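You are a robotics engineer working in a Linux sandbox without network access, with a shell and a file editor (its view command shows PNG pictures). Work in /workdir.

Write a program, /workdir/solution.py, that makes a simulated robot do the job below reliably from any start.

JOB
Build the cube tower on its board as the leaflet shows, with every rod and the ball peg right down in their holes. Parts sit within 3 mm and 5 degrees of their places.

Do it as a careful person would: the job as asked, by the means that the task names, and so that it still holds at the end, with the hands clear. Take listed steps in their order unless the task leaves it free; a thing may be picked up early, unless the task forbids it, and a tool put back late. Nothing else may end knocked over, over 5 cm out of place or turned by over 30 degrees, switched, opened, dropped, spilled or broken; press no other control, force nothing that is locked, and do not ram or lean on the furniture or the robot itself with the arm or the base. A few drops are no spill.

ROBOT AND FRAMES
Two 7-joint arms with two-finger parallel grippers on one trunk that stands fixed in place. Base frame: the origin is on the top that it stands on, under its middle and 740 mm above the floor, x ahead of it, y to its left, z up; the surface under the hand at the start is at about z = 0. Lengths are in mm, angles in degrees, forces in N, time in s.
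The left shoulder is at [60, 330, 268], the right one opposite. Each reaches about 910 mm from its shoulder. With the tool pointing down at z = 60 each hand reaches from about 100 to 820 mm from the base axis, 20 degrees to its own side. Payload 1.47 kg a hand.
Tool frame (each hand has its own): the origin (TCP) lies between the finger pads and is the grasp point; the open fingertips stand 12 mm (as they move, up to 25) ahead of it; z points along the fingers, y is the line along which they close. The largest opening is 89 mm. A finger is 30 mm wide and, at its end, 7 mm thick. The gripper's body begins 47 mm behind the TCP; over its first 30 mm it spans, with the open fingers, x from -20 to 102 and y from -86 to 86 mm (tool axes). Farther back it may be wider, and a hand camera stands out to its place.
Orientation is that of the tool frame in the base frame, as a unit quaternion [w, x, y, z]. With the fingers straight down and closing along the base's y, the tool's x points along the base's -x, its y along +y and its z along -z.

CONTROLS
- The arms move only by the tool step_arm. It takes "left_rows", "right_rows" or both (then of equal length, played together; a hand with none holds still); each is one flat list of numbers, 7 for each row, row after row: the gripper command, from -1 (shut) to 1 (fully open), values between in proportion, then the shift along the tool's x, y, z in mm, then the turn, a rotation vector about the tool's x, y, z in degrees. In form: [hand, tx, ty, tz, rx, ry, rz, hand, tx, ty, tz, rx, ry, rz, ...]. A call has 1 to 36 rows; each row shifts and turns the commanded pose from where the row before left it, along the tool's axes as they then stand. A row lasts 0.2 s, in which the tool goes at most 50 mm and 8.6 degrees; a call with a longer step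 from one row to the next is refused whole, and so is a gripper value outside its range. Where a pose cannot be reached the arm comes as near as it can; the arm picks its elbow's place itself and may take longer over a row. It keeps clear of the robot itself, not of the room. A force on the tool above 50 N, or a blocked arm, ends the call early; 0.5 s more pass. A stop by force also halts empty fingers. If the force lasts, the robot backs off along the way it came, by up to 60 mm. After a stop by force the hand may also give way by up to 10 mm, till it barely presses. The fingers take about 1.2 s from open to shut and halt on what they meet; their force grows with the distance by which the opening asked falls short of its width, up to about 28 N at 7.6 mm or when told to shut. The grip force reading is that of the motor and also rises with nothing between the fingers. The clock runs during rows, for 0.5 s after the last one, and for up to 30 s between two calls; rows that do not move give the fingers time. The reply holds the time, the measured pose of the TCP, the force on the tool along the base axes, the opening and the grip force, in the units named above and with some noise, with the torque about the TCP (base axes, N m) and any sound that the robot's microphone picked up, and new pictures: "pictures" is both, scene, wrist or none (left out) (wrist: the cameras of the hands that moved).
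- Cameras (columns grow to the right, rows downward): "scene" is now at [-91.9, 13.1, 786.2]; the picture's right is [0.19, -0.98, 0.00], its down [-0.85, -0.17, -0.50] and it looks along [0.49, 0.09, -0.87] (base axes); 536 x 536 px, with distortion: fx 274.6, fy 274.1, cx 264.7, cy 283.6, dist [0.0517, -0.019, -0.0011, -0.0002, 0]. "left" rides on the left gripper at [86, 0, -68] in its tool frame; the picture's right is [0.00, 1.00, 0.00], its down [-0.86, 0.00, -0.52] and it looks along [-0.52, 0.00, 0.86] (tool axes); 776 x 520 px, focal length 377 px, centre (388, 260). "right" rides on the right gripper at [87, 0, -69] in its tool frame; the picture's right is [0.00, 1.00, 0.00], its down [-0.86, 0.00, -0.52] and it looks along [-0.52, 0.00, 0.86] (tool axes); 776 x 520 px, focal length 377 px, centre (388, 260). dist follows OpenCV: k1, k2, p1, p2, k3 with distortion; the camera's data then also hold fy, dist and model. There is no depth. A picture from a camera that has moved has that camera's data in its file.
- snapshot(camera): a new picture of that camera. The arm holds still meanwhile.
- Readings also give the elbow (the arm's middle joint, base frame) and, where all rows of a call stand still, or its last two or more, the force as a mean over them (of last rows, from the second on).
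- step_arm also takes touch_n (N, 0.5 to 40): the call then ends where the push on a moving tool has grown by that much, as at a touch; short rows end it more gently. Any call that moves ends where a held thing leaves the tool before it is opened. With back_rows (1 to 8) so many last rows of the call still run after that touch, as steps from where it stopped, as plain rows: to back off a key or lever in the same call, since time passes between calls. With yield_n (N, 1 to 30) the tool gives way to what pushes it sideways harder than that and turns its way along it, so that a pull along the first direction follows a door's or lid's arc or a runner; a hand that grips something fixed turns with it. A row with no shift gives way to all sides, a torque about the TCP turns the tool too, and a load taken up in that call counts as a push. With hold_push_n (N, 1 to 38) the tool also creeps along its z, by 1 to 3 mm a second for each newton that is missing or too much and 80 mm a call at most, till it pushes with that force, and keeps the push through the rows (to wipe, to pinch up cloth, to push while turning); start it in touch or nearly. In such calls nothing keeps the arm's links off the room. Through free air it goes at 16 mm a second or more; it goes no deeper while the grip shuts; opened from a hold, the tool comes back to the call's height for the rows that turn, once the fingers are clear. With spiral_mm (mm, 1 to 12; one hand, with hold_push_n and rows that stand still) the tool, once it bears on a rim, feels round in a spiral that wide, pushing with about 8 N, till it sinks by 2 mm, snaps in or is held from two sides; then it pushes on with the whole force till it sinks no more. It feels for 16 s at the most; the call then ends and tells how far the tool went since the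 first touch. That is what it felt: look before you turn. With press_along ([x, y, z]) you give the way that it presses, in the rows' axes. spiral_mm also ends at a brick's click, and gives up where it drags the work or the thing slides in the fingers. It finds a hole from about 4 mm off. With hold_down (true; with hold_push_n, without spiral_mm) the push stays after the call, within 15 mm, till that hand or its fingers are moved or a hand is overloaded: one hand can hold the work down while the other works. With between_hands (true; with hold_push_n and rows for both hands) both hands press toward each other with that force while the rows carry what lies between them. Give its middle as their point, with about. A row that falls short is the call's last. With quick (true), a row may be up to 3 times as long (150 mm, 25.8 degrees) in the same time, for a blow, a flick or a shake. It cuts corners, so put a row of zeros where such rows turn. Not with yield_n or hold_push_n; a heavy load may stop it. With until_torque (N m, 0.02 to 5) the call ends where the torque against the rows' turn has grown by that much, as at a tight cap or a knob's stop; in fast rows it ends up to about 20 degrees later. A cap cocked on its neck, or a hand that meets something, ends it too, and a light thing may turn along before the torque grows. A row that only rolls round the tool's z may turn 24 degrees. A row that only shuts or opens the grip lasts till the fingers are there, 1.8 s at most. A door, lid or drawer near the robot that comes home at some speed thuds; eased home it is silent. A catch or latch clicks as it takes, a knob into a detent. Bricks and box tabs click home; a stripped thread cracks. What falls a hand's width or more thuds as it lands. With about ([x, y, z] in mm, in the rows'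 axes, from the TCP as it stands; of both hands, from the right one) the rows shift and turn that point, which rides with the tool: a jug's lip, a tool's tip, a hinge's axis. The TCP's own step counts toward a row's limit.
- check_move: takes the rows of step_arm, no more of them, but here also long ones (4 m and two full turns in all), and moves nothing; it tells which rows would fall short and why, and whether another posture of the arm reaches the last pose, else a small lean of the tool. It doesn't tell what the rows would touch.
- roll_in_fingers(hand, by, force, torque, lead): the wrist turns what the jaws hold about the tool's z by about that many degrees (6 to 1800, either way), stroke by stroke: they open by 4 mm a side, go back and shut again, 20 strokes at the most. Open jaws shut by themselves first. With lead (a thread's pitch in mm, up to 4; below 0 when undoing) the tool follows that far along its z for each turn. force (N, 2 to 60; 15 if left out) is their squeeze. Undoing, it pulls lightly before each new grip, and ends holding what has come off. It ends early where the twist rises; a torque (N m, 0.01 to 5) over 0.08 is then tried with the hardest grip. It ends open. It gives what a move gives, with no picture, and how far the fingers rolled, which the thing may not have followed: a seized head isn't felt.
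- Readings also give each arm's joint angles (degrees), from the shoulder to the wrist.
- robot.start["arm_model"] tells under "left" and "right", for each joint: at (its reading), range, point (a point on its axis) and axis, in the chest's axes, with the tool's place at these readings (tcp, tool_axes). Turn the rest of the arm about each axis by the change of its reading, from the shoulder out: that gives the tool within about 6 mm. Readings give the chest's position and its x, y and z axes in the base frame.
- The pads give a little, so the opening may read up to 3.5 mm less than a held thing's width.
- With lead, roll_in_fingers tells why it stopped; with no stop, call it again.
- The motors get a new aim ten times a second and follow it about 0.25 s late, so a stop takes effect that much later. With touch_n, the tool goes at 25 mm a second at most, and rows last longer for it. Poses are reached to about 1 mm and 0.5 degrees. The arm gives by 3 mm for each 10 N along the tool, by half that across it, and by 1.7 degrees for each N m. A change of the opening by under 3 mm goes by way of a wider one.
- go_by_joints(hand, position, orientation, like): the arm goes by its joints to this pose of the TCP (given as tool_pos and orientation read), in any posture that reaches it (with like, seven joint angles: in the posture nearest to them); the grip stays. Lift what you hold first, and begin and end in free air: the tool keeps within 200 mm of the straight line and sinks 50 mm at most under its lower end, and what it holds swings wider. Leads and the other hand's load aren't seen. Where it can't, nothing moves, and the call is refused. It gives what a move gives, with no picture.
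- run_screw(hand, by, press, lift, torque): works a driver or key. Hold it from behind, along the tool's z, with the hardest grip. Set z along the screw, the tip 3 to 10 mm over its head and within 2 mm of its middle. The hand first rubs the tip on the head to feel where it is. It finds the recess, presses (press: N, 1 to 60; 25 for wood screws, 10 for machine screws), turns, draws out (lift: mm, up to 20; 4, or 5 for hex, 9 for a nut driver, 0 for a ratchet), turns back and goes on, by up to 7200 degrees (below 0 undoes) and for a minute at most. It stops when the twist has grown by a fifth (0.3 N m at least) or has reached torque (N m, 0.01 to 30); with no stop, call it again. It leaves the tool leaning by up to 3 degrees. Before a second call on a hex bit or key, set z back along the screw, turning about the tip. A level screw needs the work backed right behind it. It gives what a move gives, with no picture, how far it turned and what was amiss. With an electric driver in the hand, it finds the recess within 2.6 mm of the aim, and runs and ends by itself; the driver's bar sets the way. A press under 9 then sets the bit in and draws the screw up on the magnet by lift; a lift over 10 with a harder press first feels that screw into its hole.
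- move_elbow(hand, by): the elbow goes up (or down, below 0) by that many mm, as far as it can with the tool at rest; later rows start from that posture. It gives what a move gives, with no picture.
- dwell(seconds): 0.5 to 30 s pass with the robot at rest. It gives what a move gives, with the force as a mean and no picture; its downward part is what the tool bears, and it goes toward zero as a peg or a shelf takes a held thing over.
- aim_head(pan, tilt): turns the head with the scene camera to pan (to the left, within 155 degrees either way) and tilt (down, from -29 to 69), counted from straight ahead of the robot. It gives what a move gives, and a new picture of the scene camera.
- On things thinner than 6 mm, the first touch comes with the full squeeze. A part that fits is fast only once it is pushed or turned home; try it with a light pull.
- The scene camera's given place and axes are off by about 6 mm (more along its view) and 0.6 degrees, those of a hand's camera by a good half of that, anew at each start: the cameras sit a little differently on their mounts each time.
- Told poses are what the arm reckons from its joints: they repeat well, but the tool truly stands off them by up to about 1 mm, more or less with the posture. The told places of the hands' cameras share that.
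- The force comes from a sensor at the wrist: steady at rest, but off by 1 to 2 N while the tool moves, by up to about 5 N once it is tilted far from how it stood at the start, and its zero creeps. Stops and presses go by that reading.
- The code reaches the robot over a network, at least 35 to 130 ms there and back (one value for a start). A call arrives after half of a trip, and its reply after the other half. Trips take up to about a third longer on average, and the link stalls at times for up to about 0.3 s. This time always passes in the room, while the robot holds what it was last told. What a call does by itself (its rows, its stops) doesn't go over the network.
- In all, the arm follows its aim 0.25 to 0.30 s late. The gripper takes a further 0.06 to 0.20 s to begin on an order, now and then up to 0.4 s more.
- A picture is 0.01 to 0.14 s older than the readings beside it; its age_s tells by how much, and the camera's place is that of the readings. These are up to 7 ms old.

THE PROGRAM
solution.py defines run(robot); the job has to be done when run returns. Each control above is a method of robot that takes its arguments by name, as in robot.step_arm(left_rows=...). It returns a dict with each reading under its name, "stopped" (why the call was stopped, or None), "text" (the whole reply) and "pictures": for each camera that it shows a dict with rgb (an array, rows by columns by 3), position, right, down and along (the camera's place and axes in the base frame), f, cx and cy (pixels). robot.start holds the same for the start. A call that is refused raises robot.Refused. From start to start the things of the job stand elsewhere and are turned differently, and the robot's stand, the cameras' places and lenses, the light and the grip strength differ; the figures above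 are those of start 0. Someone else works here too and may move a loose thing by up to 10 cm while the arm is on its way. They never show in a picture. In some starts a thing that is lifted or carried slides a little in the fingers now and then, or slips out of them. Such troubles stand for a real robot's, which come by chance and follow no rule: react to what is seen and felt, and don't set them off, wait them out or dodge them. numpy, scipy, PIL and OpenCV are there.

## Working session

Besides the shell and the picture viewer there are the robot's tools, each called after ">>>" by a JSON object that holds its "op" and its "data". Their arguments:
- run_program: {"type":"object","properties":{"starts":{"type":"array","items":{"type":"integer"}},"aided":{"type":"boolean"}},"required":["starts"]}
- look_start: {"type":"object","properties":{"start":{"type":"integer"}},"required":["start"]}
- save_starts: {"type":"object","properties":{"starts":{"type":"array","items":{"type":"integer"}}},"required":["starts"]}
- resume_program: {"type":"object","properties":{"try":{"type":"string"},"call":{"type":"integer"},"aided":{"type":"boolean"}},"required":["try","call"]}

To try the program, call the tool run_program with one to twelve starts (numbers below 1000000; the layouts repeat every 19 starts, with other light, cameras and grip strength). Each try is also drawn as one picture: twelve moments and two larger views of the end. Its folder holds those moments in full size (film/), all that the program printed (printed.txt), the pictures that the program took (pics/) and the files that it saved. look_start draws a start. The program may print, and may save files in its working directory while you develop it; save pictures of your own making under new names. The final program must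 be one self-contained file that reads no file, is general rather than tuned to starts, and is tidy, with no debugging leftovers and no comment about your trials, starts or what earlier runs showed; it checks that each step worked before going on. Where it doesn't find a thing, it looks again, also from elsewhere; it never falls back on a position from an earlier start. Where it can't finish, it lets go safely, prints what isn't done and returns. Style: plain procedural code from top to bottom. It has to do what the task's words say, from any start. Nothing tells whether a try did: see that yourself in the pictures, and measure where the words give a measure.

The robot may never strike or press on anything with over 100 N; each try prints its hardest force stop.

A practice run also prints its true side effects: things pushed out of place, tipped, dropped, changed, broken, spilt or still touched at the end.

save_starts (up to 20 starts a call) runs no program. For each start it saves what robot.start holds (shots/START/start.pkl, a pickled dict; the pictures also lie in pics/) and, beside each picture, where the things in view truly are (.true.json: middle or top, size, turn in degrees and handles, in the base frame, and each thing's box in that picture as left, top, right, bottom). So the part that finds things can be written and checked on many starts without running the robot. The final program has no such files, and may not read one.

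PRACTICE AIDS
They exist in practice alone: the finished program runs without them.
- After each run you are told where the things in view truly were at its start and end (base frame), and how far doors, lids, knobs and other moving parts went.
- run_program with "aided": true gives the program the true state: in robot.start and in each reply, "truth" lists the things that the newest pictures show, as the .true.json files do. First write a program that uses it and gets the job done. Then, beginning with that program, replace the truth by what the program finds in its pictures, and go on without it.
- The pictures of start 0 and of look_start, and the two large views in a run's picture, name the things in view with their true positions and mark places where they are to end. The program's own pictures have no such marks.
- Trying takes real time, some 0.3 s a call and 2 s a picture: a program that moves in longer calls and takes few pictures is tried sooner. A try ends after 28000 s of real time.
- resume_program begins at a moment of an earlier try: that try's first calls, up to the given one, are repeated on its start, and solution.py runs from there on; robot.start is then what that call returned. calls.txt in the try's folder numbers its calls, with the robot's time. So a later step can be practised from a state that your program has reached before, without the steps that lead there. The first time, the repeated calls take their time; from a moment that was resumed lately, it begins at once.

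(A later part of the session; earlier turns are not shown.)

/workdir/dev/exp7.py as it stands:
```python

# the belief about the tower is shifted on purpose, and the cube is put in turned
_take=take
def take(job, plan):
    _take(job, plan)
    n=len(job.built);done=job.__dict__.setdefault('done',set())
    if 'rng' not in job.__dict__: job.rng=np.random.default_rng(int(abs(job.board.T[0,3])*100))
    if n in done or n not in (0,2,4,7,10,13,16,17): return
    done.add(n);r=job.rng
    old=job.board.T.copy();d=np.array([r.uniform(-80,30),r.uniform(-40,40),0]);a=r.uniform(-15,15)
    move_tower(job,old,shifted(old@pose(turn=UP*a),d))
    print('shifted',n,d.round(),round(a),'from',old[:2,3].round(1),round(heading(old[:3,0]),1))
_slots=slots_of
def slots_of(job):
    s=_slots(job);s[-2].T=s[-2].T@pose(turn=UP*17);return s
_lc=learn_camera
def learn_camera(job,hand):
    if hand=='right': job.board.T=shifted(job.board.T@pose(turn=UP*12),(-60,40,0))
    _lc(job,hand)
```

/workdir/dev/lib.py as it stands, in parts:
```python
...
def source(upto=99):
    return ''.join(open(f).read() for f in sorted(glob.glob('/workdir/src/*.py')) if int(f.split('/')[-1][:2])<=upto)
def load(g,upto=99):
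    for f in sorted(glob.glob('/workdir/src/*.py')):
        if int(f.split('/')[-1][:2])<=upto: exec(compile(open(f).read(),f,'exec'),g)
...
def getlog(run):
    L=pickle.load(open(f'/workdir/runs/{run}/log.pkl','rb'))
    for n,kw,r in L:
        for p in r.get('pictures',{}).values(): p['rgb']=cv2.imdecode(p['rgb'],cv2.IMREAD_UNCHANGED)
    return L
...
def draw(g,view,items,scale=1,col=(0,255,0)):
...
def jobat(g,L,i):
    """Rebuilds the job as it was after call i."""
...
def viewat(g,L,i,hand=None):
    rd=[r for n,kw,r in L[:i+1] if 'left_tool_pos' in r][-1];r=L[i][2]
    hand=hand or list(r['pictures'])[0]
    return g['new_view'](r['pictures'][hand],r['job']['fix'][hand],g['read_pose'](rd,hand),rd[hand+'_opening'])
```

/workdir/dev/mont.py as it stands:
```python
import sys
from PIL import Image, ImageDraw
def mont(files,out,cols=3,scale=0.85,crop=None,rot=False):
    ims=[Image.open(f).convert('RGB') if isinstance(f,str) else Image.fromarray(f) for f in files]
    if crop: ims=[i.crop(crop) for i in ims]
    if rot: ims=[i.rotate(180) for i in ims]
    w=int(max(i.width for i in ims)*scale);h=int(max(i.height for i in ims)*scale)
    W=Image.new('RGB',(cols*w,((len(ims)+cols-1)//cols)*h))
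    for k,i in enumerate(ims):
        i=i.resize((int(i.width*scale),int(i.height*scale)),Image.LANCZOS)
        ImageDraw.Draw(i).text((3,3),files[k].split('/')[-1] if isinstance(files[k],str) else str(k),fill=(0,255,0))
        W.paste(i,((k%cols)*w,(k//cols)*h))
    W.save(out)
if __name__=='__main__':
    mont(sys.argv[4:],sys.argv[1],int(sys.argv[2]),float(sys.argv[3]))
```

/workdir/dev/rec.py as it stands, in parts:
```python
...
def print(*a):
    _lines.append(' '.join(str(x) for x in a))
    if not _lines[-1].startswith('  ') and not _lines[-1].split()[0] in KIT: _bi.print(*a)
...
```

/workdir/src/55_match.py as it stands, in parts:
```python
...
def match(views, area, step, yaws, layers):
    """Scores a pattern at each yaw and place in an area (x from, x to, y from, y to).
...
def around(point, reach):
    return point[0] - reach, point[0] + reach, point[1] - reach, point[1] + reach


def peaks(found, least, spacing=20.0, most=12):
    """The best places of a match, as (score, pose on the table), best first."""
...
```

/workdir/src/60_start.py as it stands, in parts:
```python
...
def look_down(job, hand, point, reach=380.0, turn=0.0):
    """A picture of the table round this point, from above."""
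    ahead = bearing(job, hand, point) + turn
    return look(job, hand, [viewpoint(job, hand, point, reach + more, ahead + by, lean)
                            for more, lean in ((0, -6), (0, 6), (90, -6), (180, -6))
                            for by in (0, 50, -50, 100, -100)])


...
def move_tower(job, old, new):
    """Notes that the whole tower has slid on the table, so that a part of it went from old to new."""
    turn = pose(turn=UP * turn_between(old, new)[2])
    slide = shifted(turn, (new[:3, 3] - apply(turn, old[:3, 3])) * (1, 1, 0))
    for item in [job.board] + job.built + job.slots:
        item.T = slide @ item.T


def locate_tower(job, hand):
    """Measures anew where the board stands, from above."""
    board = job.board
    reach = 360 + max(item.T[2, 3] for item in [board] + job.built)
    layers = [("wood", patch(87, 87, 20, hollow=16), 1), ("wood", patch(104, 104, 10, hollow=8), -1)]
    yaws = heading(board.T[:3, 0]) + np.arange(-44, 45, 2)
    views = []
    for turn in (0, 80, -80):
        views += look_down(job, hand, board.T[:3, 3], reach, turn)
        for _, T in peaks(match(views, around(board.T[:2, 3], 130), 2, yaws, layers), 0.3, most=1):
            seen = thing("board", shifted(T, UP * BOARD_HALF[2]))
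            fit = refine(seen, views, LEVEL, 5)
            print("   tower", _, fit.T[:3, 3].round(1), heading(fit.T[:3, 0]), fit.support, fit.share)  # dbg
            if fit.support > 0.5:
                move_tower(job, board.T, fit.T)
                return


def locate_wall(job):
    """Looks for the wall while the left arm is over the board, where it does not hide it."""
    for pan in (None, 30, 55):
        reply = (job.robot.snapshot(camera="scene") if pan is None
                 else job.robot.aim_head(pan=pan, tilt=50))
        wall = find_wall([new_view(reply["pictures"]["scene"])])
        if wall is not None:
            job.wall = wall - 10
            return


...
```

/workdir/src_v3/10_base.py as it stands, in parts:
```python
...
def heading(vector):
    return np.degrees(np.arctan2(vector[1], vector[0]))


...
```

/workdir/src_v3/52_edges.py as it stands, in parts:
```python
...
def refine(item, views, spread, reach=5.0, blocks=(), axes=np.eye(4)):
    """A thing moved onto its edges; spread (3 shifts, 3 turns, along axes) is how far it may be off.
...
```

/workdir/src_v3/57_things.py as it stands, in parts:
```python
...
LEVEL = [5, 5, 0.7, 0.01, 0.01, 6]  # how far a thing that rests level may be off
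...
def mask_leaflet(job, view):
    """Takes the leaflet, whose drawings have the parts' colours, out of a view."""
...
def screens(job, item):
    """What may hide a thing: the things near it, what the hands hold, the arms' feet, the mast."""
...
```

>>> {"op": "run_program", "data": {"starts": [57,63], "aided": true}}

```text
start 57: the program ran to its end; ended at 573 s after 345 calls; force stops 0; side effects: none; picture: runs/016_start57/film.png
truly, at the start (base frame, mm): silver rod middle [290.0, 278.0, 32.0], turned -95.0 degrees; silver rod middle [286.0, 234.0, 32.0], turned -95.0 degrees; silver rod middle [282.0, 190.0, 32.0], turned -95.0 degrees; silver rod middle [334.0, 274.0, 32.0], turned -95.0 degrees; brown two-cube link middle [224.0, 240.0, 14.0], turned 90.0 degrees; brown two-cube link middle [192.0, 400.0, 14.0], turned 156.0 degrees; silver rod middle [330.0, 230.0, 32.0], turned -95.0 degrees; silver rod middle [326.0, 186.0, 32.0], turned -95.0 degrees; silver rod middle [256.0, -121.0, 32.0], turned -94.0 degrees; silver rod middle [253.0, -164.0, 32.0], turned -94.0 degrees; red three-cube link middle [489.0, -64.0, 14.0], turned -76.0 degrees; red three-cube link middle [488.0, -213.0, 14.0], turned 121.0 degrees; silver rod middle [249.0, -208.0, 32.0], turned -94.0 degrees; silver rod middle [300.0, -124.0, 32.0], turned -94.0 degrees; red three-cube link middle [427.0, 214.0, 14.0], turned -91.0 degrees; silver rod middle [296.0, -168.0, 32.0], turned -94.0 degrees
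truly, at the end (base frame, mm): silver rod middle [290.0, 278.0, 32.0], turned -95.0 degrees; silver rod middle [286.0, 234.0, 32.0], turned -95.0 degrees; silver rod middle [285.0, -30.0, 33.0], turned -120.0 degrees; silver rod middle [334.0, 274.0, 32.0], turned -95.0 degrees; brown two-cube link middle [276.0, -351.0, 14.0], turned -126.0 degrees; brown two-cube link middle [192.0, 400.0, 14.0], turned 156.0 degrees; silver rod middle [330.0, 230.0, 32.0], turned -95.0 degrees; silver rod middle [285.0, 70.0, 33.0], turned -100.0 degrees; silver rod middle [385.0, 70.0, 33.0], turned -80.0 degrees; silver rod middle [253.0, -164.0, 32.0], turned -94.0 degrees; red three-cube link middle [489.0, -64.0, 14.0], turned -76.0 degrees; red three-cube link middle [488.0, -213.0, 14.0], turned 121.0 degrees; silver rod middle [249.0, -208.0, 32.0], turned -94.0 degrees; silver rod middle [385.0, -30.0, 33.0], turned -100.0 degrees; red three-cube link middle [427.0, 214.0, 14.0], turned -91.0 degrees; silver rod middle [296.0, -168.0, 32.0], turned -94.0 degrees
shifted 0 [ 26. -13.   0.] 1 from [333.9  20.3] 0.1
Trying again: the tower is not where it was
shifted 2 [-24. -19.   0.] -15 from [333.5  20.5] 0.1
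Trying again: the tower is not where it was
shifted 4 [ 1. 28.  0.] -1 from [335.   19.7] -0.2
Trying again: the tower is not where it was
Trying again: the tower is not where it was
Trying again: the tower is not where it was
Trying again: the tower is not where it was
Trying again: the tower is not where it was
Trying another way: it found no way there; nothing moved
Trying another way: it found no way there; nothing moved
Trying another way: it found no way there; nothing moved
Trying again: the tower is not where it was
Trying again: the tower is not where it was
Trying again: the tower is not where it was
Trying again: the tower is not where it was
Trying again: the tower is not where it was
Trying again: the tower is not where it was
Trying again: the tower is not where it was
Trying again: the tower is not where it was
Trying again: the tower is not where it was
Trying again: the tower is not where it was
Trying again: the tower is not where it was
Trying again: the tower is not where it was
Trying again: the tower is not where it was
Trying another way: it found no way there; nothing moved
Trying another way: it found no way there; nothing moved
Trying another way: it found no way there; nothing moved
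Trying another way: it found no way there; nothing moved
Trying another way: it found no way there; nothing moved
Trying again: the tower is not where it was
Trying again: the tower is not where it was
Not done: still to put in: brown link, brown link, rod, rod, rod, rod, red link, red link, rod, rod, red link, rod, cube, ball peg
real 794 s, cpu 60 s, calls 346

start 63: the program ran to its end; ended at 728 s after 477 calls; force stops 0; side effects: none; picture: runs/016_start63/film.png
truly, at the start (base frame, mm): silver rod middle [109.0, 35.0, 32.0], turned -93.0 degrees; silver rod middle [106.0, -9.0, 32.0], turned -93.0 degrees; silver rod middle [104.0, -53.0, 32.0], turned -93.0 degrees; silver rod middle [153.0, 32.0, 32.0], turned -93.0 degrees; brown two-cube link middle [82.0, 196.0, 14.0], turned -161.0 degrees; brown two-cube link middle [485.0, 173.0, 14.0], turned 43.0 degrees; silver rod middle [150.0, -12.0, 32.0], turned -93.0 degrees; silver rod middle [147.0, -56.0, 32.0], turned -93.0 degrees; silver rod middle [203.0, -296.0, 32.0], turned -67.0 degrees; red three-cube link middle [395.0, -376.0, 14.0], turned 93.0 degrees; red three-cube link middle [489.0, -485.0, 14.0], turned -124.0 degrees; silver rod middle [243.0, -279.0, 32.0], turned -67.0 degrees; red three-cube link middle [435.0, -84.0, 14.0], turned 81.0 degrees; silver rod middle [260.0, -320.0, 32.0], turned -67.0 degrees; brown cube middle [288.0, 238.0, 14.0], turned -76.0 degrees; leaflet middle [593.0, -138.0, 133.0], turned -90.0 degrees
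truly, at the end (base frame, mm): silver rod middle [335.0, -180.0, 87.0], turned -148.0 degrees; silver rod middle [235.0, -80.0, 87.0], turned -40.0 degrees; silver rod middle [235.0, -180.0, 87.0], turned -60.0 degrees; silver rod middle [235.0, -180.0, 33.0], turned -100.0 degrees; brown two-cube link middle [235.0, -130.0, 60.0], turned 90.0 degrees; brown two-cube link middle [335.0, -130.0, 60.0], turned -90.0 degrees; silver rod middle [335.0, -80.0, 33.0], turned -120.0 degrees; silver rod middle [335.0, -180.0, 33.0], turned -140.0 degrees; silver rod middle [335.0, -80.0, 87.0], turned -120.0 degrees; silver rod middle [220.0, -337.0, 32.0], turned -67.0 degrees; red three-cube link middle [395.0, -376.0, 14.0], turned 93.0 degrees; red three-cube link middle [489.0, -485.0, 14.0], turned -124.0 degrees; silver rod middle [237.0, -378.0, 32.0], turned -67.0 degrees; silver rod middle [235.0, -80.0, 33.0], turned -60.0 degrees; red three-cube link middle [308.0, -526.0, 14.0], turned -38.0 degrees; silver rod middle [260.0, -320.0, 32.0], turned -67.0 degrees
shifted 0 [-79.  -3.   0.] -8 from [ 285.  -130.4] 0.1
Trying again: the tower is not where it was
shifted 2 [-51. -11.   0.] -14 from [ 284.2 -130.4] 0.1
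Trying again: the tower is not where it was
shifted 4 [-68.  -7.   0.] -8 from [ 284.8 -129.5] 0.3
Trying again: the tower is not where it was
Trying again: the tower is not where it was
Trying again: the brown link has to be gripped another way
shifted 7 [  8. -18.   0.] 14 from [ 285.4 -130.3] 0.1
Trying again: the tower is not where it was
shifted 10 [-37. -15.   0.] 12 from [ 284.4 -131.3] 0.3
Trying again: the tower is not where it was
Trying again: the tower is not where it was
Trying again: the tower is not where it was
Trying again: the tower is not where it was
Trying again: the tower is not where it was
Trying again: the tower is not where it was
Trying again: the tower is not where it was
Trying again: the tower is not where it was
Trying again: the tower is not where it was
Trying again: the tower is not where it was
Trying again: the tower is not where it was
Trying again: the tower is not where it was
Trying again: the tower is not where it was
Trying again: the tower is not where it was
Trying again: the tower is not where it was
Trying again: the tower is not where it was
Trying again: the tower is not where it was
Trying again: the tower is not where it was
Trying again: the tower is not where it was
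Trying again: the tower is not where it was
Not done: still to put in: red link, red link, rod, rod, red link, rod, cube, ball peg
real 1164 s, cpu 78 s, calls 478
```

```bash
cd /workdir/runs; grep -n -A14 'shifted 4' 016_start57/lines.txt | cut -c1-140; grep 'tower\|calib' 016_start57/lines.txt | grep -v Trying | head -24| cut -c1-140; echo; grep -A12 'shifted 10' 016_start63/lines.txt| cut -c1-140;  grep 'tower\|calib' 016_start63/lines.txt | grep -v Trying | head -24| cut -c1-140
```

```text
52:shifted 4 [ 1. 28.  0.] -1 from [335.   19.7] -0.2
53-   load [0.1 0.5 0.6] [ 0.1  0.  -0. ] 0.74 5
54-   seat [0.7 0.6] 0.12 0.88
55-   seat [-1.1  2.7] 0.2 0.88
56-   tower 0.764513373374939 [334.4  20.8  10.2] 0.34975486498339914 0.3901345291479821 1.0
57-   tower 0.776427149772644 [334.3  21.   10.2] 0.2525938779900874 0.3797752808988764 1.0
58-   tower 0.7649688124656677 [334.1  21.   10.3] 0.24776204779665395 0.3574730354391371 1.0
59-Trying again: the tower is not where it was
60-   load [-0.2 -0.5 -0.1] [ 0.4 -0.1  0.1] 0.81 5
61-   seat [0.5 0.7] 0.15 0.88
62-   seat [-0.8  2.6] 0.18 0.88
63-   tower 0.7606471180915833 [334.6  20.9  10. ] 0.3586004111887243 0.35874439461883406 1.0
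64-   tower 0.7763006687164307 [334.3  21.   10.1] 0.3583811088411051 0.36629213483146067 1.0
65-   tower 0.7653001546859741 [334.2  21.   10.2] 0.2939961519331645 0.3697996918335901 1.0
66-Trying again: the tower is not where it was
   calibration [np.float64(0.53), np.float64(0.43), np.float64(0.64), np.float64(0.6)]
   tower 0.9867389798164368 [336.4  21.   12.8] 0.07109796130534045 0.8430493273542601 1.0
   calibration [np.float64(0.53), np.float64(0.54), np.float64(0.51), np.float64(0.57)]
   tower 0.9928195476531982 [334.5  20.7   9.9] 0.07384439684424507 0.8366336633663366 0.9901960784313726
   tower 0.9926374554634094 [335.4  19.1  10.3] -0.30808249946654553 0.7623318385650224 1.0
   tower 0.764513373374939 [334.4  20.8  10.2] 0.34975486498339914 0.3901345291479821 1.0
   tower 0.776427149772644 [334.3  21.   10.2] 0.2525938779900874 0.3797752808988764 1.0
   tower 0.7649688124656677 [334.1  21.   10.3] 0.24776204779665395 0.3574730354391371 1.0
   tower 0.7606471180915833 [334.6  20.9  10. ] 0.3586004111887243 0.35874439461883406 1.0
   tower 0.7763006687164307 [334.3  21.   10.1] 0.3583811088411051 0.36629213483146067 1.0
   tower 0.7653001546859741 [334.2  21.   10.2] 0.2939961519331645 0.3697996918335901 1.0
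   tower 0.7618714570999146 [334.4  21.   10.4] 0.329824117479013 0.35874439461883406 1.0
   tower 0.7759629487991333 [334.1  21.1  10.2] 0.2858990836020915 0.3752808988764045 1.0
   tower 0.7669516801834106 [334.2  21.   10.2] 0.2745722699523823 0.3667180277349769 1.0
   tower 0.7590163946151733 [333.2  18.9   9.8] 0.3184748443740495 0.336322869955157 1.0
   tower 0.7712642550468445 [333.4  20.1  10.4] 0.011772787963991418 0.2292134831460674 1.0
   tower 0.7628410458564758 [333.8  20.8  10. ] 0.16044669548996016 0.3081664098613251 1.0
   tower 0.7665236592292786 [334.2  20.9  10.2] 0.40868141223912374 0.33183856502242154 1.0
   tower 0.7782535552978516 [334.1  21.1  10.4] 0.23131498340761594 0.36179775280898874 1.0
   tower 0.7685104012489319 [334.1  20.9  10.3] 0.20704726364127218 0.3713405238828968 1.0
   tower 0.7758510708808899 [334.   21.2  10.2] 0.18290862617693818 0.39215686274509803 1.0
   tower 0.7661247849464417 [333.9  21.3  10.2] 0.19034545828338398 0.38967136150234744 1.0
   tower 0.7742019295692444 [333.9  21.3  10.3] 0.16698468876619138 0.3873015873015873 1.0
   tower 0.7649111151695251 [334.2  21.   10.2] 0.34238700475327477 0.33183856502242154 1.0

shifted 10 [-37. -15.   0.] 12 from [ 284.4 -131.3] 0.3
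   load [ 0.5  0.2 -0.1] [0.3 0.6 0.1] 0.85 5
   seat [-0.8  0.2] 0.16 0.89
   seat [0.9 0.9] 0.21 0.9
   tower 0.6008129119873047 [ 285.4 -130.6   10.1] 0.13026698594730676 0.3284313725490196 1.0
   tower 0.5598251223564148 [ 285.2 -130.6    9.7] 0.15102625491180832 0.32786885245901637 1.0
   tower 0.5676982402801514 [ 285.1 -130.7    9.7] 0.07981226078148528 0.34072900158478603 1.0
Trying again: the tower is not where it was
   load [-0.1  0.2  0.4] [-0.  -0.3 -0. ] 0.89 5
   seat [-0.1  0.5] 0.14 0.88
   seat [6.1 1.8] 0.16 0.89
   tower 0.6040437817573547 [ 285.6 -130.4    9.9] 0.03998797045928145 0.3333333333333333 1.0
   tower 0.5643412470817566 [ 285.3 -130.4    9.3] 0.025350272574114888 0.3255269320843091 1.0
   calibration [np.float64(0.53), np.float64(0.4), np.float64(0.62), np.float64(0.65)]
   tower 0.9938175082206726 [ 284.6 -131.6   10.5] 0.2633966758153927 0.9372197309417041 1.0
   calibration [np.float64(0.28), np.float64(0.39), np.float64(0.24), np.float64(0.3)]
   tower 0.9478925466537476 [ 285.1 -130.4   10.1] 0.08409172257948769 0.9695431472081218 0.9656862745098039
   tower 0.9893091320991516 [ 284.2 -130.5   10.2] 0.2643896222346734 0.7085201793721974 1.0
   tower 0.6641634702682495 [ 284.4 -130.9   10.4] 0.6117390085438683 0.452914798206278 1.0
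   tower 0.6829652190208435 [ 284.5 -130.7   10.1] 0.5875549734040191 0.40048543689320387 1.0
   tower 0.6599535346031189 [ 284.2 -130.6   10.2] 0.43093651105416714 0.4204724409448819 1.0
   tower 0.6637219190597534 [ 283.6 -130.8   10.5] 0.2996990256014141 0.5201793721973094 1.0
   tower 0.8531561493873596 [ 284.4 -131.3    9.9] 0.30085440635777566 0.5291479820627802 1.0
   tower 0.6008129119873047 [ 285.4 -130.6   10.1] 0.13026698594730676 0.3284313725490196 1.0
   tower 0.5598251223564148 [ 285.2 -130.6    9.7] 0.15102625491180832 0.32786885245901637 1.0
   tower 0.5676982402801514 [ 285.1 -130.7    9.7] 0.07981226078148528 0.34072900158478603 1.0
   tower 0.6040437817573547 [ 285.6 -130.4    9.9] 0.03998797045928145 0.3333333333333333 1.0
   tower 0.5643412470817566 [ 285.3 -130.4    9.3] 0.025350272574114888 0.3255269320843091 1.0
   tower 0.5703914761543274 [ 285.3 -130.5    9.3] -0.01961041762036524 0.32805071315372425 1.0
   tower 0.6079564094543457 [ 285.3 -130.2   10.2] 0.186946301395252 0.3431372549019608 1.0
   tower 0.5632990002632141 [ 285.1 -130.3    9.6] 0.2422315907538526 0.34192037470725994 1.0
   tower 0.5726242661476135 [ 285.1 -130.4    9.2] 0.18393647419200895 0.3549920760697306 1.0
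   tower 0.6090112924575806 [ 285.2 -130.5   10. ] 0.07046092797572209 0.3284313725490196 1.0
   tower 0.5644496083259583 [ 285.  -130.5    9.4] 0.11209385894849158 0.32786885245901637 1.0
   tower 0.5734333395957947 [ 285.2 -130.5    9.2] 0.1341475191158981 0.32805071315372425 1.0
   tower 0.6111692190170288 [ 285.2 -130.5   10.4] 0.11600206379198583 0.3333333333333333 1.0
   tower 0.5669634342193604 [ 285.  -130.5   10. ] 0.17790878594077156 0.3583138173302108 1.0
```

```bash
cd /workdir; python3 - <<'E'
s=open('src/60_start.py').read()
a=s.index('    views = []\n    for turn in (0, 80, -80):');b=s.index('def locate_wall')
s=s[:a]+'''    for turn in (0, 80, -80):
        for view in look_down(job, hand, board.T[:3, 3], reach, turn):
            for _, T in peaks(match([view], around(board.T[:2, 3], 130), 2, yaws, layers), 0.3, most=1):
                move_tower(job, board.T, T)
                fit = refine(board, [view], LEVEL, 5, screens(job, board))
                move_tower(job, board.T, fit.T)
                print("   tower", _, fit.T[:3, 3].round(1), heading(fit.T[:3, 0]), fit.support, fit.share)  # dbg
                if fit.support > 0.45:
                    return


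'''+s[b:]
open('src/60_start.py','w').write(s)
E
cat > dev/t_tow.py <<'E'
from lib import *
load(globals());G=globals()
for run_ in ('016_start57','016_start63'):
    L=getlog(run_);seen={}
    for i,(n,kw,r) in enumerate(L):
        if 'locate_tower' in r.get('where',[]) and r.get('pictures') and 'fill' in r['where']:
            k=len(r['job']['built']);seen[k]=seen.get(k,0)+1
            if seen[k]>3: continue
            job=jobat(G,L,i);v=mask_leaflet(job,viewat(G,L,i));look_down=lambda j,h,p,re,t:[v]*(t==0)
            for a in job.arm.values():
                if a.load: a.load.width=10
            print(run_,k,end='');locate_tower(job,job.busy)
E
cd dev; python3 t_tow.py; python3 build.py exp7.py rec.py
```

```text
016_start57 0   tower 0.9928195476531982 [334.5  20.7   9.9] 0.07329399539050803 0.8366336633663366 0.9901960784313726
016_start57 2   tower 0.9926374554634094 [335.4  19.2  10.3] -0.28938109564666176 0.8219895287958116 1.0
016_start57 4   tower 0.764513373374939 [334.4  20.5  10. ] 0.28955623317029167 0.39263803680981596 1.0
016_start57 4   tower 0.7517935633659363 [334.   21.1  10.1] 0.2224636027263996 0.4550561797752809 0.994413407821229
016_start57 4   tower 0.699911892414093 [333.9  20.9  10.4] 0.2346791530528907 0.5492957746478874 1.0
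016_start63 0   tower 0.9478925466537476 [ 285.1 -130.4   10.1] 0.08409170272121003 0.9695431472081218 0.9656862745098039
016_start63 2   tower 0.9893091320991516 [ 284.3 -130.5   10.2] 0.3293883373983553 0.7668393782383419 1.0
016_start63 4   tower 0.6641634702682495 [ 284.4 -130.9   10.5] 0.6091385998701178 0.52 1.0
016_start63 4   tower 0.6025373339653015 [ 277.1 -130.6   10. ] 0.47222917872208375 0.23648648648648649 0.9367088607594937
016_start63 4   tower 0.595780074596405 [ 284.  -130.6   10.2] 0.3132241436258992 0.4777777777777778 1.0
016_start63 7   tower 0.8531561493873596 [ 284.3 -131.1    9.9] 0.3601843001097682 0.6390977443609023 1.0
016_start63 10   tower 0.6008129119873047 [ 285.3 -130.5   10.2] 0.19263087367586185 0.4915254237288136 1.0
016_start63 10   tower 0.505157470703125 [ 284.8 -130.6   10.1] 0.03577136634423669 0.4 1.0
016_start63 10   tower 0.5276107788085938 [ 285.1 -131.    10. ] 0.12469916087684942 0.4152542372881356 1.0
```

```bash
cd /workdir/dev; cat >> t_tow.py <<'E'
            ims=G.setdefault('ims',[]);ims.append(draw(G,v,[job.board]))
mont([ims[k] for k in (2,3,8,10,11,12)],'../v/a.png',3,.62)
E
python3 t_tow.py >/dev/null
```

```text
(no output)
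```

View /workdir/v/a.png

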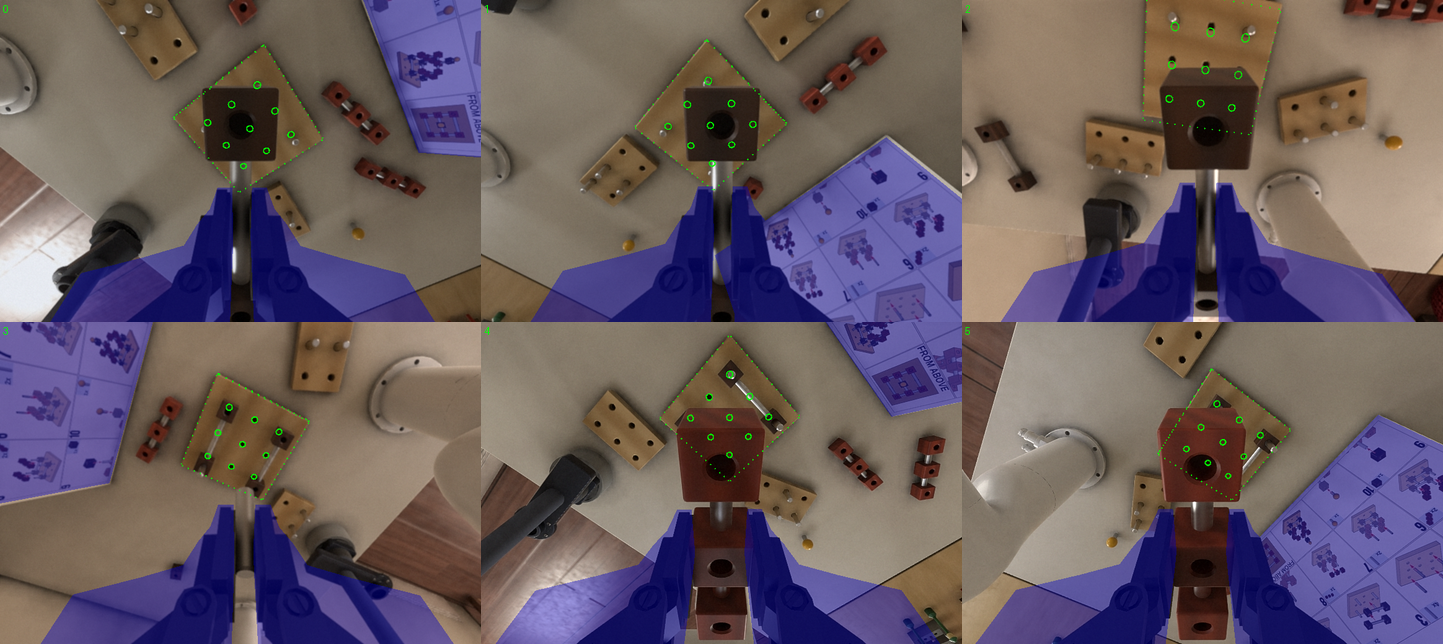

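```bash
cd /workdir; python3 - <<'E'
s=open('src/60_start.py').read()
a=s.index('    for turn in (0, 80, -80):\n        for view');b=s.index('def locate_wall')
s=s[:a]+'''    views = [view for turn in (0, 80, -80) for view in look_down(job, hand, board.T[:3, 3], reach, turn)]
    if views:
        for _, T in peaks(match(views, around(board.T[:2, 3], 130), 2, yaws, layers), 0.3, most=1):
            move_tower(job, board.T, T)
            fit = refine(board, views, LEVEL, 5, screens(job, board))
            print("   tower", _, fit.T[:3, 3].round(1), heading(fit.T[:3, 0]), fit.support, fit.share)  # dbg
            move_tower(job, board.T, fit.T)


'''+s[b:]
open('src/60_start.py','w').write(s)
E
cat > dev/t_tow.py <<'E'
from lib import *
load(globals());G=globals()
for run_ in ('016_start57','016_start63'):
    L=getlog(run_);seen={}
    for i,(n,kw,r) in enumerate(L):
        if 'locate_tower' in r.get('where',[]) and r.get('pictures') and 'fill' in r['where']:
            seen.setdefault(len(r['job']['built']),[]).append(i)
    for k,I in seen.items():
        job=jobat(G,L,I[0]);V=[mask_leaflet(job,viewat(G,L,i)) for i in I[:3]];look_down=lambda j,h,p,re,t:V*(t==0)
        print(run_,k,len(V),end='');locate_tower(job,job.busy)
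E
cd dev; python3 t_tow.py; python3 build.py exp7.py rec.py
```

```text
016_start57 0 1   tower 0.9928195476531982 [334.5  20.7   9.9] 0.07329399539050803 0.8366336633663366 0.9901960784313726
016_start57 2 1   tower 0.9926374554634094 [335.4  19.2  10.3] -0.28938109564666176 0.8219895287958116 1.0
016_start57 4 3   tower 0.7649688124656677 [334.1  20.9  10.3] 0.21734188965064785 0.43412526997840173 1.0
016_start63 0 1   tower 0.9478925466537476 [ 285.1 -130.4   10.1] 0.08409170272121003 0.9695431472081218 0.9656862745098039
016_start63 2 1   tower 0.9893091320991516 [ 284.3 -130.5   10.2] 0.3293883373983553 0.7668393782383419 1.0
016_start63 4 3   tower 0.6599535346031189 [ 284.2 -130.7   10.1] 0.47182991416901293 0.49390243902439024 1.0
016_start63 7 1   tower 0.8531561493873596 [ 284.3 -131.1    9.9] 0.3601843001097682 0.6390977443609023 1.0
016_start63 10 3   tower 0.5676982402801514 [ 285.1 -130.7    9.7] 0.13617132821514108 0.4373401534526854 1.0
```

>>> {"op": "run_program", "data": {"starts": [57,63], "aided": true}}

```text
start 57: the program ran to its end; ended at 684 s after 456 calls; force stops 0; side effects: none; picture: runs/017_start57/film.png
truly, at the start (base frame, mm): silver rod middle [290.0, 278.0, 32.0], turned -95.0 degrees; silver rod middle [286.0, 234.0, 32.0], turned -95.0 degrees; silver rod middle [282.0, 190.0, 32.0], turned -95.0 degrees; silver rod middle [334.0, 274.0, 32.0], turned -95.0 degrees; brown two-cube link middle [224.0, 240.0, 14.0], turned 90.0 degrees; brown two-cube link middle [192.0, 400.0, 14.0], turned 156.0 degrees; silver rod middle [330.0, 230.0, 32.0], turned -95.0 degrees; silver rod middle [326.0, 186.0, 32.0], turned -95.0 degrees; silver rod middle [256.0, -121.0, 32.0], turned -94.0 degrees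; silver rod middle [253.0, -164.0, 32.0], turned -94.0 degrees; red three-cube link middle [489.0, -64.0, 14.0], turned -76.0 degrees; red three-cube link middle [488.0, -213.0, 14.0], turned 121.0 degrees; silver rod middle [249.0, -208.0, 32.0], turned -94.0 degrees; silver rod middle [300.0, -124.0, 32.0], turned -94.0 degrees; red three-cube link middle [427.0, 214.0, 14.0], turned -91.0 degrees; silver rod middle [296.0, -168.0, 32.0], turned -94.0 degrees
truly, at the end (base frame, mm): silver rod middle [336.0, 20.0, 195.0], turned -121.0 degrees; silver rod middle [285.0, -30.0, 33.0], turned -120.0 degrees; brown two-cube link middle [385.0, 20.0, 60.0], turned 90.0 degrees; brown two-cube link middle [285.0, 20.0, 60.0], turned 90.0 degrees; silver rod middle [285.0, 70.0, 87.0], turned -119.0 degrees; silver rod middle [285.0, 70.0, 33.0], turned -100.0 degrees; silver rod middle [385.0, 70.0, 87.0], turned -80.0 degrees; red three-cube link middle [335.0, 70.0, 114.0], turned 180.0 degrees; red three-cube link middle [335.0, 20.0, 168.0], turned -90.0 degrees; red three-cube link middle [335.0, -30.0, 114.0], turned 0.0 degrees; brown cube middle [336.0, 19.0, 222.0], turned -180.0 degrees; yellow ball peg middle [336.0, 19.0, 245.0], turned 68.0 degrees; rod rack middle [308.0, 232.0, 10.0], turned -95.0 degrees; rod rack middle [274.0, -165.0, 10.0], turned -94.0 degrees
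shifted 0 [-60. -22.   0.] 7 from [334.1  20.4] 0.1
Trying again: the tower is not where it was
shifted 2 [5. 7. 0.] 3 from [334.1  20.4] 0.1
Trying again: the tower is not where it was
shifted 4 [-68.  26.   0.] 4 from [335.   19.4] -0.3
Trying again: the tower is not where it was
shifted 7 [-53.  36.   0.] 11 from [334.7  18.4] 0.1
Trying again: the tower is not where it was
shifted 10 [-63. -21.   0.] 4 from [334.6  20.8] 0.1
Trying again: the tower is not where it was
shifted 13 [-17. -39.   0.] -2 from [334.8  20.9] 0.3
Trying again: the tower is not where it was
shifted 16 [-29.  30.   0.] -11 from [335.5  18.7] -0.3
Trying again: the tower is not where it was
shifted 17 [ 21. -21.   0.] 3 from [335.6  18.8] -0.2
Trying again: the tower is not where it was
The tower is built.
real 1122 s, cpu 59 s, calls 457

start 63: the program ran to its end; ended at 765 s after 509 calls; force stops 0; side effects: none; picture: runs/017_start63/film.png
truly, at the start (base frame, mm): silver rod middle [109.0, 35.0, 32.0], turned -93.0 degrees; silver rod middle [106.0, -9.0, 32.0], turned -93.0 degrees; silver rod middle [104.0, -53.0, 32.0], turned -93.0 degrees; silver rod middle [153.0, 32.0, 32.0], turned -93.0 degrees; brown two-cube link middle [82.0, 196.0, 14.0], turned -161.0 degrees; brown two-cube link middle [485.0, 173.0, 14.0], turned 43.0 degrees; silver rod middle [150.0, -12.0, 32.0], turned -93.0 degrees; silver rod middle [147.0, -56.0, 32.0], turned -93.0 degrees; silver rod middle [203.0, -296.0, 32.0], turned -67.0 degrees; red three-cube link middle [395.0, -376.0, 14.0], turned 93.0 degrees; red three-cube link middle [489.0, -485.0, 14.0], turned -124.0 degrees; silver rod middle [243.0, -279.0, 32.0], turned -67.0 degrees; red three-cube link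 middle [435.0, -84.0, 14.0], turned 81.0 degrees; silver rod middle [260.0, -320.0, 32.0], turned -67.0 degrees; brown cube middle [288.0, 238.0, 14.0], turned -76.0 degrees; leaflet middle [593.0, -138.0, 133.0], turned -90.0 degrees
truly, at the end (base frame, mm): silver rod middle [235.0, -80.0, 87.0], turned -40.0 degrees; silver rod middle [235.0, -180.0, 87.0], turned -59.0 degrees; silver rod middle [235.0, -180.0, 33.0], turned -100.0 degrees; brown two-cube link middle [235.0, -130.0, 60.0], turned 90.0 degrees; brown two-cube link middle [335.0, -130.0, 60.0], turned -90.0 degrees; silver rod middle [335.0, -180.0, 33.0], turned -140.0 degrees; silver rod middle [335.0, -80.0, 87.0], turned -121.0 degrees; red three-cube link middle [285.0, -80.0, 114.0], turned 180.0 degrees; red three-cube link middle [285.0, -180.0, 114.0], turned -180.0 degrees; silver rod middle [285.0, -130.0, 195.0], turned -20.0 degrees; red three-cube link middle [285.0, -130.0, 168.0], turned 90.0 degrees; brown cube middle [285.0, -130.0, 222.0], turned 180.0 degrees; yellow ball peg middle [285.0, -130.0, 245.0], turned 37.0 degrees; rod rack middle [240.0, -329.0, 10.0], turned -67.0 degrees
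shifted 0 [-1.  5.  0.] 5 from [ 284.9 -130.6] 0.1
Trying again: the tower is not where it was
shifted 2 [-5. -3.  0.] -1 from [ 284.3 -130.2] 0.1
shifted 4 [ 12. -16.   0.] -2 from [ 284.5 -129.2] 0.4
Trying again: the tower is not where it was
Trying again: the brown link has to be gripped another way
Trying again: the brown link is no longer where it was
shifted 7 [23. -9.  0.] 6 from [ 285.3 -130.4] 0.1
Trying again: the tower is not where it was
shifted 10 [-9. 11.  0.] -7 from [ 284.2 -131.6] 0.4
Trying again: the red link has to be gripped another way
Trying again: the tower is not where it was
shifted 13 [-11. -22.   0.] -3 from [ 285.1 -130.4] 0.1
Trying again: the tower is not where it was
shifted 16 [-27.  16.   0.] -14 from [ 283.9 -131. ] 0.4
Trying again: the tower is not where it was
shifted 17 [ 8. 26.  0.] -4 from [ 284.4 -131. ] 0.5
Trying again: the tower is not where it was
The tower is built.
real 1241 s, cpu 85 s, calls 510
```

```bash
cd /workdir/runs; grep -A26 'shifted 4' 017_start63/lines.txt | cut -c1-120; grep '   cube' 017_*/lines.txt
```

```text
shifted 4 [ 12. -16.   0.] -2 from [ 284.5 -129.2] 0.4
   load [ 0.3  0.1 -2.2] [ 0.2 -1.3  0.4] 0.88 5
   seat [-1.2  0. ] 0.03 0.78
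   seat [-3.4 10.8] 0.17 0.9
   tower 0.5731115341186523 [ 284.4 -131.3   10.1] 0.45572741764503855 0.3391304347826087 1.0
Trying again: the tower is not where it was
   load [-0.1 -0.1  1.9] [-0.   1.2  0.1] 0.94 5
   seat [0.  0.6] 0.78 0.78
   seat [0.4 0.6] 0.78 0.78
      0.0
   load [-0.  -0.  -0.6] [0.1 0.  0. ] 0.92 5
   sits [ 0.6 -0.5 -0.5] 0.2
   built [ 0.2  0.4 -1.4] [ 0.9 -0.1 -0.4] 0.76 1.0
brown right 38 [ 80.2 193.2  14. ] 225.4 228
   load [-0.2 -0.2 -0.9] [0.2 0.  0. ] 0.91 5
Trying again: the brown link has to be gripped another way
  fallen brown [ 305.7 -531.7   14. ] 0 False 0.82
brown right 0 [ 305.7 -531.7   14. ] 274.5 8
Trying again: the brown link is no longer where it was
  fallen brown [ 335.1 -616.3   14. ] 0 False 0.82
brown right 0 [ 335.1 -616.3   14. ] 293.5 9
   load [-0.2  0.3  0. ] [ 0.2 -0.1  0.1] 0.86 5
   load [-0.7 -0.6  0.2] [-0.2  0.1  0. ] 0.81 5
   seat [0.1 0.9] 0.96 0.9
   seat [1.1 0.9] 0.96 0.9
      0.2
   load [-0.1 -0.   0.1] [0.  0.1 0.1] 0.84 5
017_start57/lines.txt:   cube 15.7 0.86
017_start57/lines.txt:   cube 1.4 0.8
017_start63/lines.txt:   cube 17.9 0.83
017_start63/lines.txt:   cube 1.5 0.8
```

View /workdir/runs/017_start63/film.png

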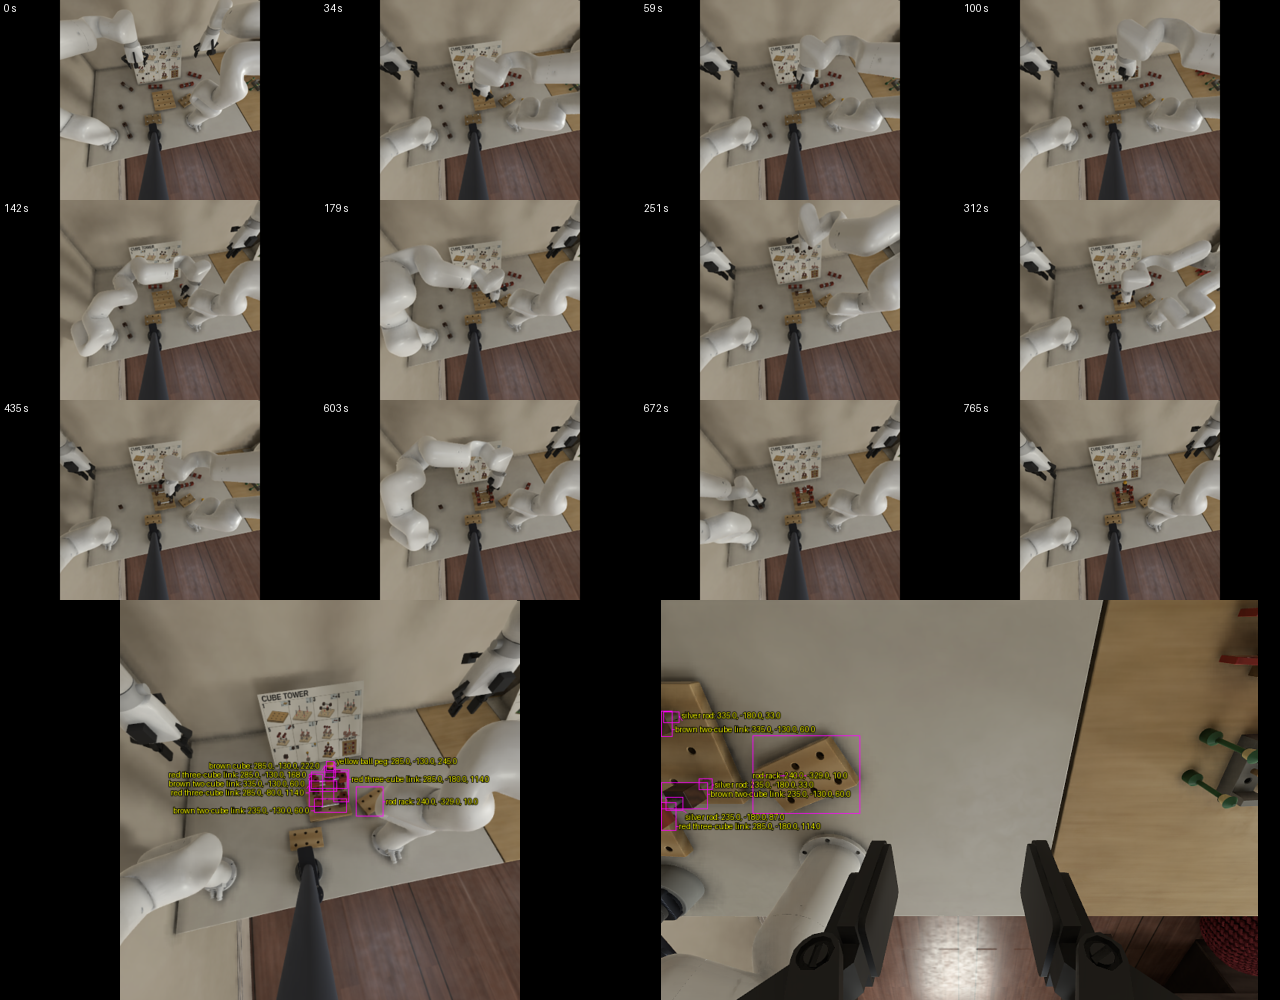

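```bash
cd /workdir; cat > dev/build.py <<'E'
import sys
from lib import source
s=source()
if not sys.argv[1:]: s=''.join(l for l in s.splitlines(True) if not l.rstrip().endswith('# dbg'))
for f in sys.argv[1:]: s+='\n'+open('/workdir/dev/'+f).read()
compile(s,'s','exec')
open('/workdir/solution.py','w').write(s.rstrip('\n')+'\n')
E
cat > dev/lint.py <<'E'
import ast,re,glob
from lib import source
s=''.join(l for l in source().splitlines(True) if not l.rstrip().endswith('# dbg'))
t=ast.parse(s);loads={n.id for n in ast.walk(t) if isinstance(n,ast.Name) and isinstance(n.ctx,ast.Load)}
top=set()
for n in t.body:
    names=[n.name] if isinstance(n,(ast.FunctionDef,ast.ClassDef)) else [x.id for x in ast.walk(n) if isinstance(x,ast.Name) and isinstance(x.ctx,ast.Store)] if isinstance(n,ast.Assign) else [a.asname or a.name for a in n.names] if isinstance(n,(ast.Import,ast.ImportFrom)) else []
    for x in names:
        if x in top: print('twice',x)
        top.add(x)
        if x not in loads and x!='run': print('unused',x)
import builtins
for f in t.body:
    if isinstance(f,ast.FunctionDef):
        st={n.id for n in ast.walk(f) if isinstance(n,ast.Name) and isinstance(n.ctx,ast.Store)}|{a.arg for n in ast.walk(f) if isinstance(n,ast.arguments) for a in n.args+([n.kwarg] if n.kwarg else [])}|{n.name for n in ast.walk(f) if isinstance(n,(ast.FunctionDef,ast.ExceptHandler)) and n is not f and n.name}
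        ld={n.id for n in ast.walk(f) if isinstance(n,ast.Name) and isinstance(n.ctx,ast.Load)}
        if st-ld-{'_'}: print('unused local',f.name,st-ld-{'_'})
        if st&top: print('shadows',f.name,st&top)
        if ld-st-top-set(dir(builtins)): print('UNDEFINED',f.name,ld-st-top-set(dir(builtins)))
for f in sorted(glob.glob('/workdir/src/*.py')):
    for k,l in enumerate(open(f),1):
        if len(l.rstrip())>100 and not l.rstrip().endswith('# dbg'): print(f.split('/')[-1][:2],k,l.rstrip())
print(len(s.splitlines()),'lines')
E
cd dev; python3 lint.py
```

```text
twice x
twice y
unused force
unused on_plane
shadows blocks_of {'x'}
shadows holes_of {'x'}
shadows balls_of {'x'}
shadows finger_balls {'x'}
shadows hand_balls {'y', 'x'}
shadows postures {'bearing'}
shadows read_pose {'y', 'x'}
shadows swing {'y', 'x'}
shadows park {'y', 'x'}
shadows project {'y', 'x'}
shadows box_edges {'facing'}
unused local match {'score'}
shadows find_leaflet {'y', 'x'}
shadows find_wall {'y'}
shadows turn_to_holes {'facing', 'x'}
shadows rod_shows {'votes'}
shadows bar_middles {'y', 'x'}
shadows rough_poses {'tilt'}
shadows table_area {'y', 'x'}
shadows survey {'y', 'x'}
shadows search {'y', 'x'}
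shadows learn_table {'y', 'x'}
shadows pinches {'x'}
shadows plan_grasp {'take'}
shadows slots_of {'y', 'x'}
shadows check_load {'x'}
shadows set_down {'y', 'x'}
20 104     blocks += [block(pose(arm.shoulder * (1, 1, 0)), (45, 45, 0), 20, margin=4) for arm in job.arm.values()]
30 29         step[:, :3, :3] = Rotation.from_rotvec(q[:, k, None] * arm.axes[k], degrees=True).as_matrix()
30 158     """A free straight way up to this height, slanting if need be: the pose and posture at its top."""
30 186         if joint_room(arm, via[None])[0] > 0 and swing_room(arm, top.posture, via, blocks) >= top.room - 2 \
40 5     return pose(reading[hand + "_tool_pos"], Rotation.from_quat([x, y, z, w]).as_rotvec(degrees=True))
50 90         brown = above(-light, 0.75, 0.2) * above(warm, 0.08, 0.06) * above(warm, golden - 0.05, 0.06)
50 93             "wood": above(golden, 0.14, 0.08) * above(golden, warm, 0.1) * above(-golden, -0.75, 0.1),
52 64         edges = tube_edges(UP * (2 - ROD_HALF), UP * (ROD_HALF - 2), ROD_RADIUS, eye, 7 if close else 4)
52 133     """A thing moved onto its edges; spread (3 shifts, 3 turns, along axes) is how far it may be off.
55 80         return pose(3.5 * values[:3], 0.4 * values[3:6]), start @ pose((*values[6:8], 0), (0, 0, values[8]))
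55 86         return np.concatenate([values[:6] * 4] + [forgiving(misses(edges, T), scale) for edges in sightings])
57 81     """Turns a link's or cube's pose by a quarter if that puts its holes on the faces that have them."""
57 105         return sample(view.clear, project(view, points)).mean() ** 3 * ray[2] ** 2 / (ray @ ray) ** 1.5
57 126         found = peaks(match(views, area, 2, [0], [("yellow", 7 * ring(10) + 32 * UP, 1)]), 0.3, 25, 4)
57 135     return [shifted(T, UP * CUBE_HALF) for _, T in peaks(match(views, area, 2.5, yaws, layers), 0.42, 20, 10)]
57 193         if item.kind in KIT and item.rack is None and np.linalg.norm(item.T[:2, 3] - point[:2]) < 170:
58 24         cv2.line(stroke, np.int32(np.round([7 + 7 * y, 7 - 7 * x])), np.int32(np.round([7 - 7 * y, 7 + 7 * x])), 1)
58 27         sides = [cv2.warpAffine(edge, np.array([[1, 0, r * x], [0, 1, r * y]]), size) for r in (radius, -radius)]
58 33     """How much the views show, at each point of a grid, a piece of such a part that is not known."""
58 35     blocks = [one for item in job.things + job.built if item.kind in WIDTH for one in blocks_of(item)]
58 38         scale = view.focal[0] / ((grid[..., 0, :].mean((0, 1)) - view.T[:3, 3]) @ view.T[:3, 2] - 15)
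58 42             likeness = cv2.GaussianBlur(looks(view, "yellow" if kind == "peg" else kind), (0, 0), 8 * scale)
58 53     """The pose with this middle whose axis number along (x or z) points so, and whose y is level."""
58 65     top = max([40] + [item.T[2, 3] for item in job.built if distance(item.T, pose(point)) < reach + 150]) + 45
58 72                              for tilt in np.radians(np.arange(-40, 41, 10))])[:None if len(marks) > 1 else 1]
58 99                       if kind in ("peg", "rod")[:1 if item.kind == "rack" else 2] and np.linalg.norm((hole - middle)[:2]) < 6]
58 110             poses += [lying(foot + UP * BALL_RADIUS, unit(axis + 0.25 * UP), 2) for axis in ring(18)]
58 119     return [T @ pose(turn=np.multiply(turn, angle)) for angle in (0, 30, -30)[:1 if kind == "rod" else 3]]
58 123     """A part fitted to several views, resting level or askew; its support is that of the two best."""
58 131     fit.support = np.mean(sorted([0] + [one.support * min(1, one.share + 0.4) for one in singles])[-2:])
58 149     fits = [fit_fallen(job, thing(kind, slot.T), views, True) for slot in job.slots[:1] if slot.kind == kind]
58 151         for poses, level in ((resting_poses(job, kind, rough), True), (askew_poses(kind, rough), False)):
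60 34     """Notes that the whole tower has slid on the table, so that a part of it went from old to new."""
60 45     layers = [("wood", patch(87, 87, 20, hollow=16), 1), ("wood", patch(104, 104, 10, hollow=8), -1)]
60 47     views = [view for turn in (0, 80, -80) for view in look_down(job, hand, board.T[:3, 3], reach, turn)]
60 74                 pointing_down(middle + UP * (height + more + up), ahead + turn * share) @ pose((-back, 0, 0))
60 133     spots = plane_grid((max(x - 200, 130), x + 20, x + 220), y + np.arange(-450, 451, 225), 0).reshape(-1, 3)
70 66             costs = 0.3 * tilts + np.abs(choices[:, 2]) - 2 * choices[:, 3] - 4 * np.minimum(room, 4)
70 139             options.append((cost, grip, [places[k] for k in np.flatnonzero(tilts < tilts.min() + 8)]))
70 176     for item in sorted(loose(job, slot.kind), key=lambda item: off_board(item) + 300 * setbacks(job, item)):
80 19         fits += fits_from(held @ pose(turn=turn) for turn in np.vstack([15 * ring(8), 35 * ring(8)]))
80 22         fits += fits_from(shifted(held @ pose((x, 0, 0)), UP * by) for x in np.r_[along, -along] for by in (0, -6))
80 86     """The tool, turned as given, over the origin and so high that its load just touches the table."""
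80 114     spots = plane_grid(x + np.arange(-140, 141, 20), y + SIDE[hand] * np.arange(140, 421, 20), 0).reshape(-1, 3)
80 115     worth = np.minimum(gaps(spots[:, None], 0, blocks).min(1), 110) - 0.05 * np.hypot(*(spots[:, :2] - (x, y)).T)
80 118                           for spot in spots[np.argsort(-worth)[:40:4]] for by in (0, 60, -60, 120, -120)])
80 120         goals = [shifted(goals[k], UP * 30) for k in np.argsort(-room, kind="stable") if room[k] > 3]
80 132     """The pose at which a part fits the tower as it stands in this view; None if that is unclear."""
80 135     holes = [(item, index, hole) for item in [job.board] + job.built if item.kind not in ("rod", "peg")
80 192     return load.direct and distance(part, place) < 6 and angle_between(part[:3, 2], place[:3, 2]) < 10
80 266         turn = min(np.linalg.norm(turn_between(place, slot.T)) for place in alike(item.kind, item.T))
80 283         glide(job, hand, shifted(arm.aim, HOVER * (upward(arm.aim) if way is None else way)), pace=10)
2065 lines
```

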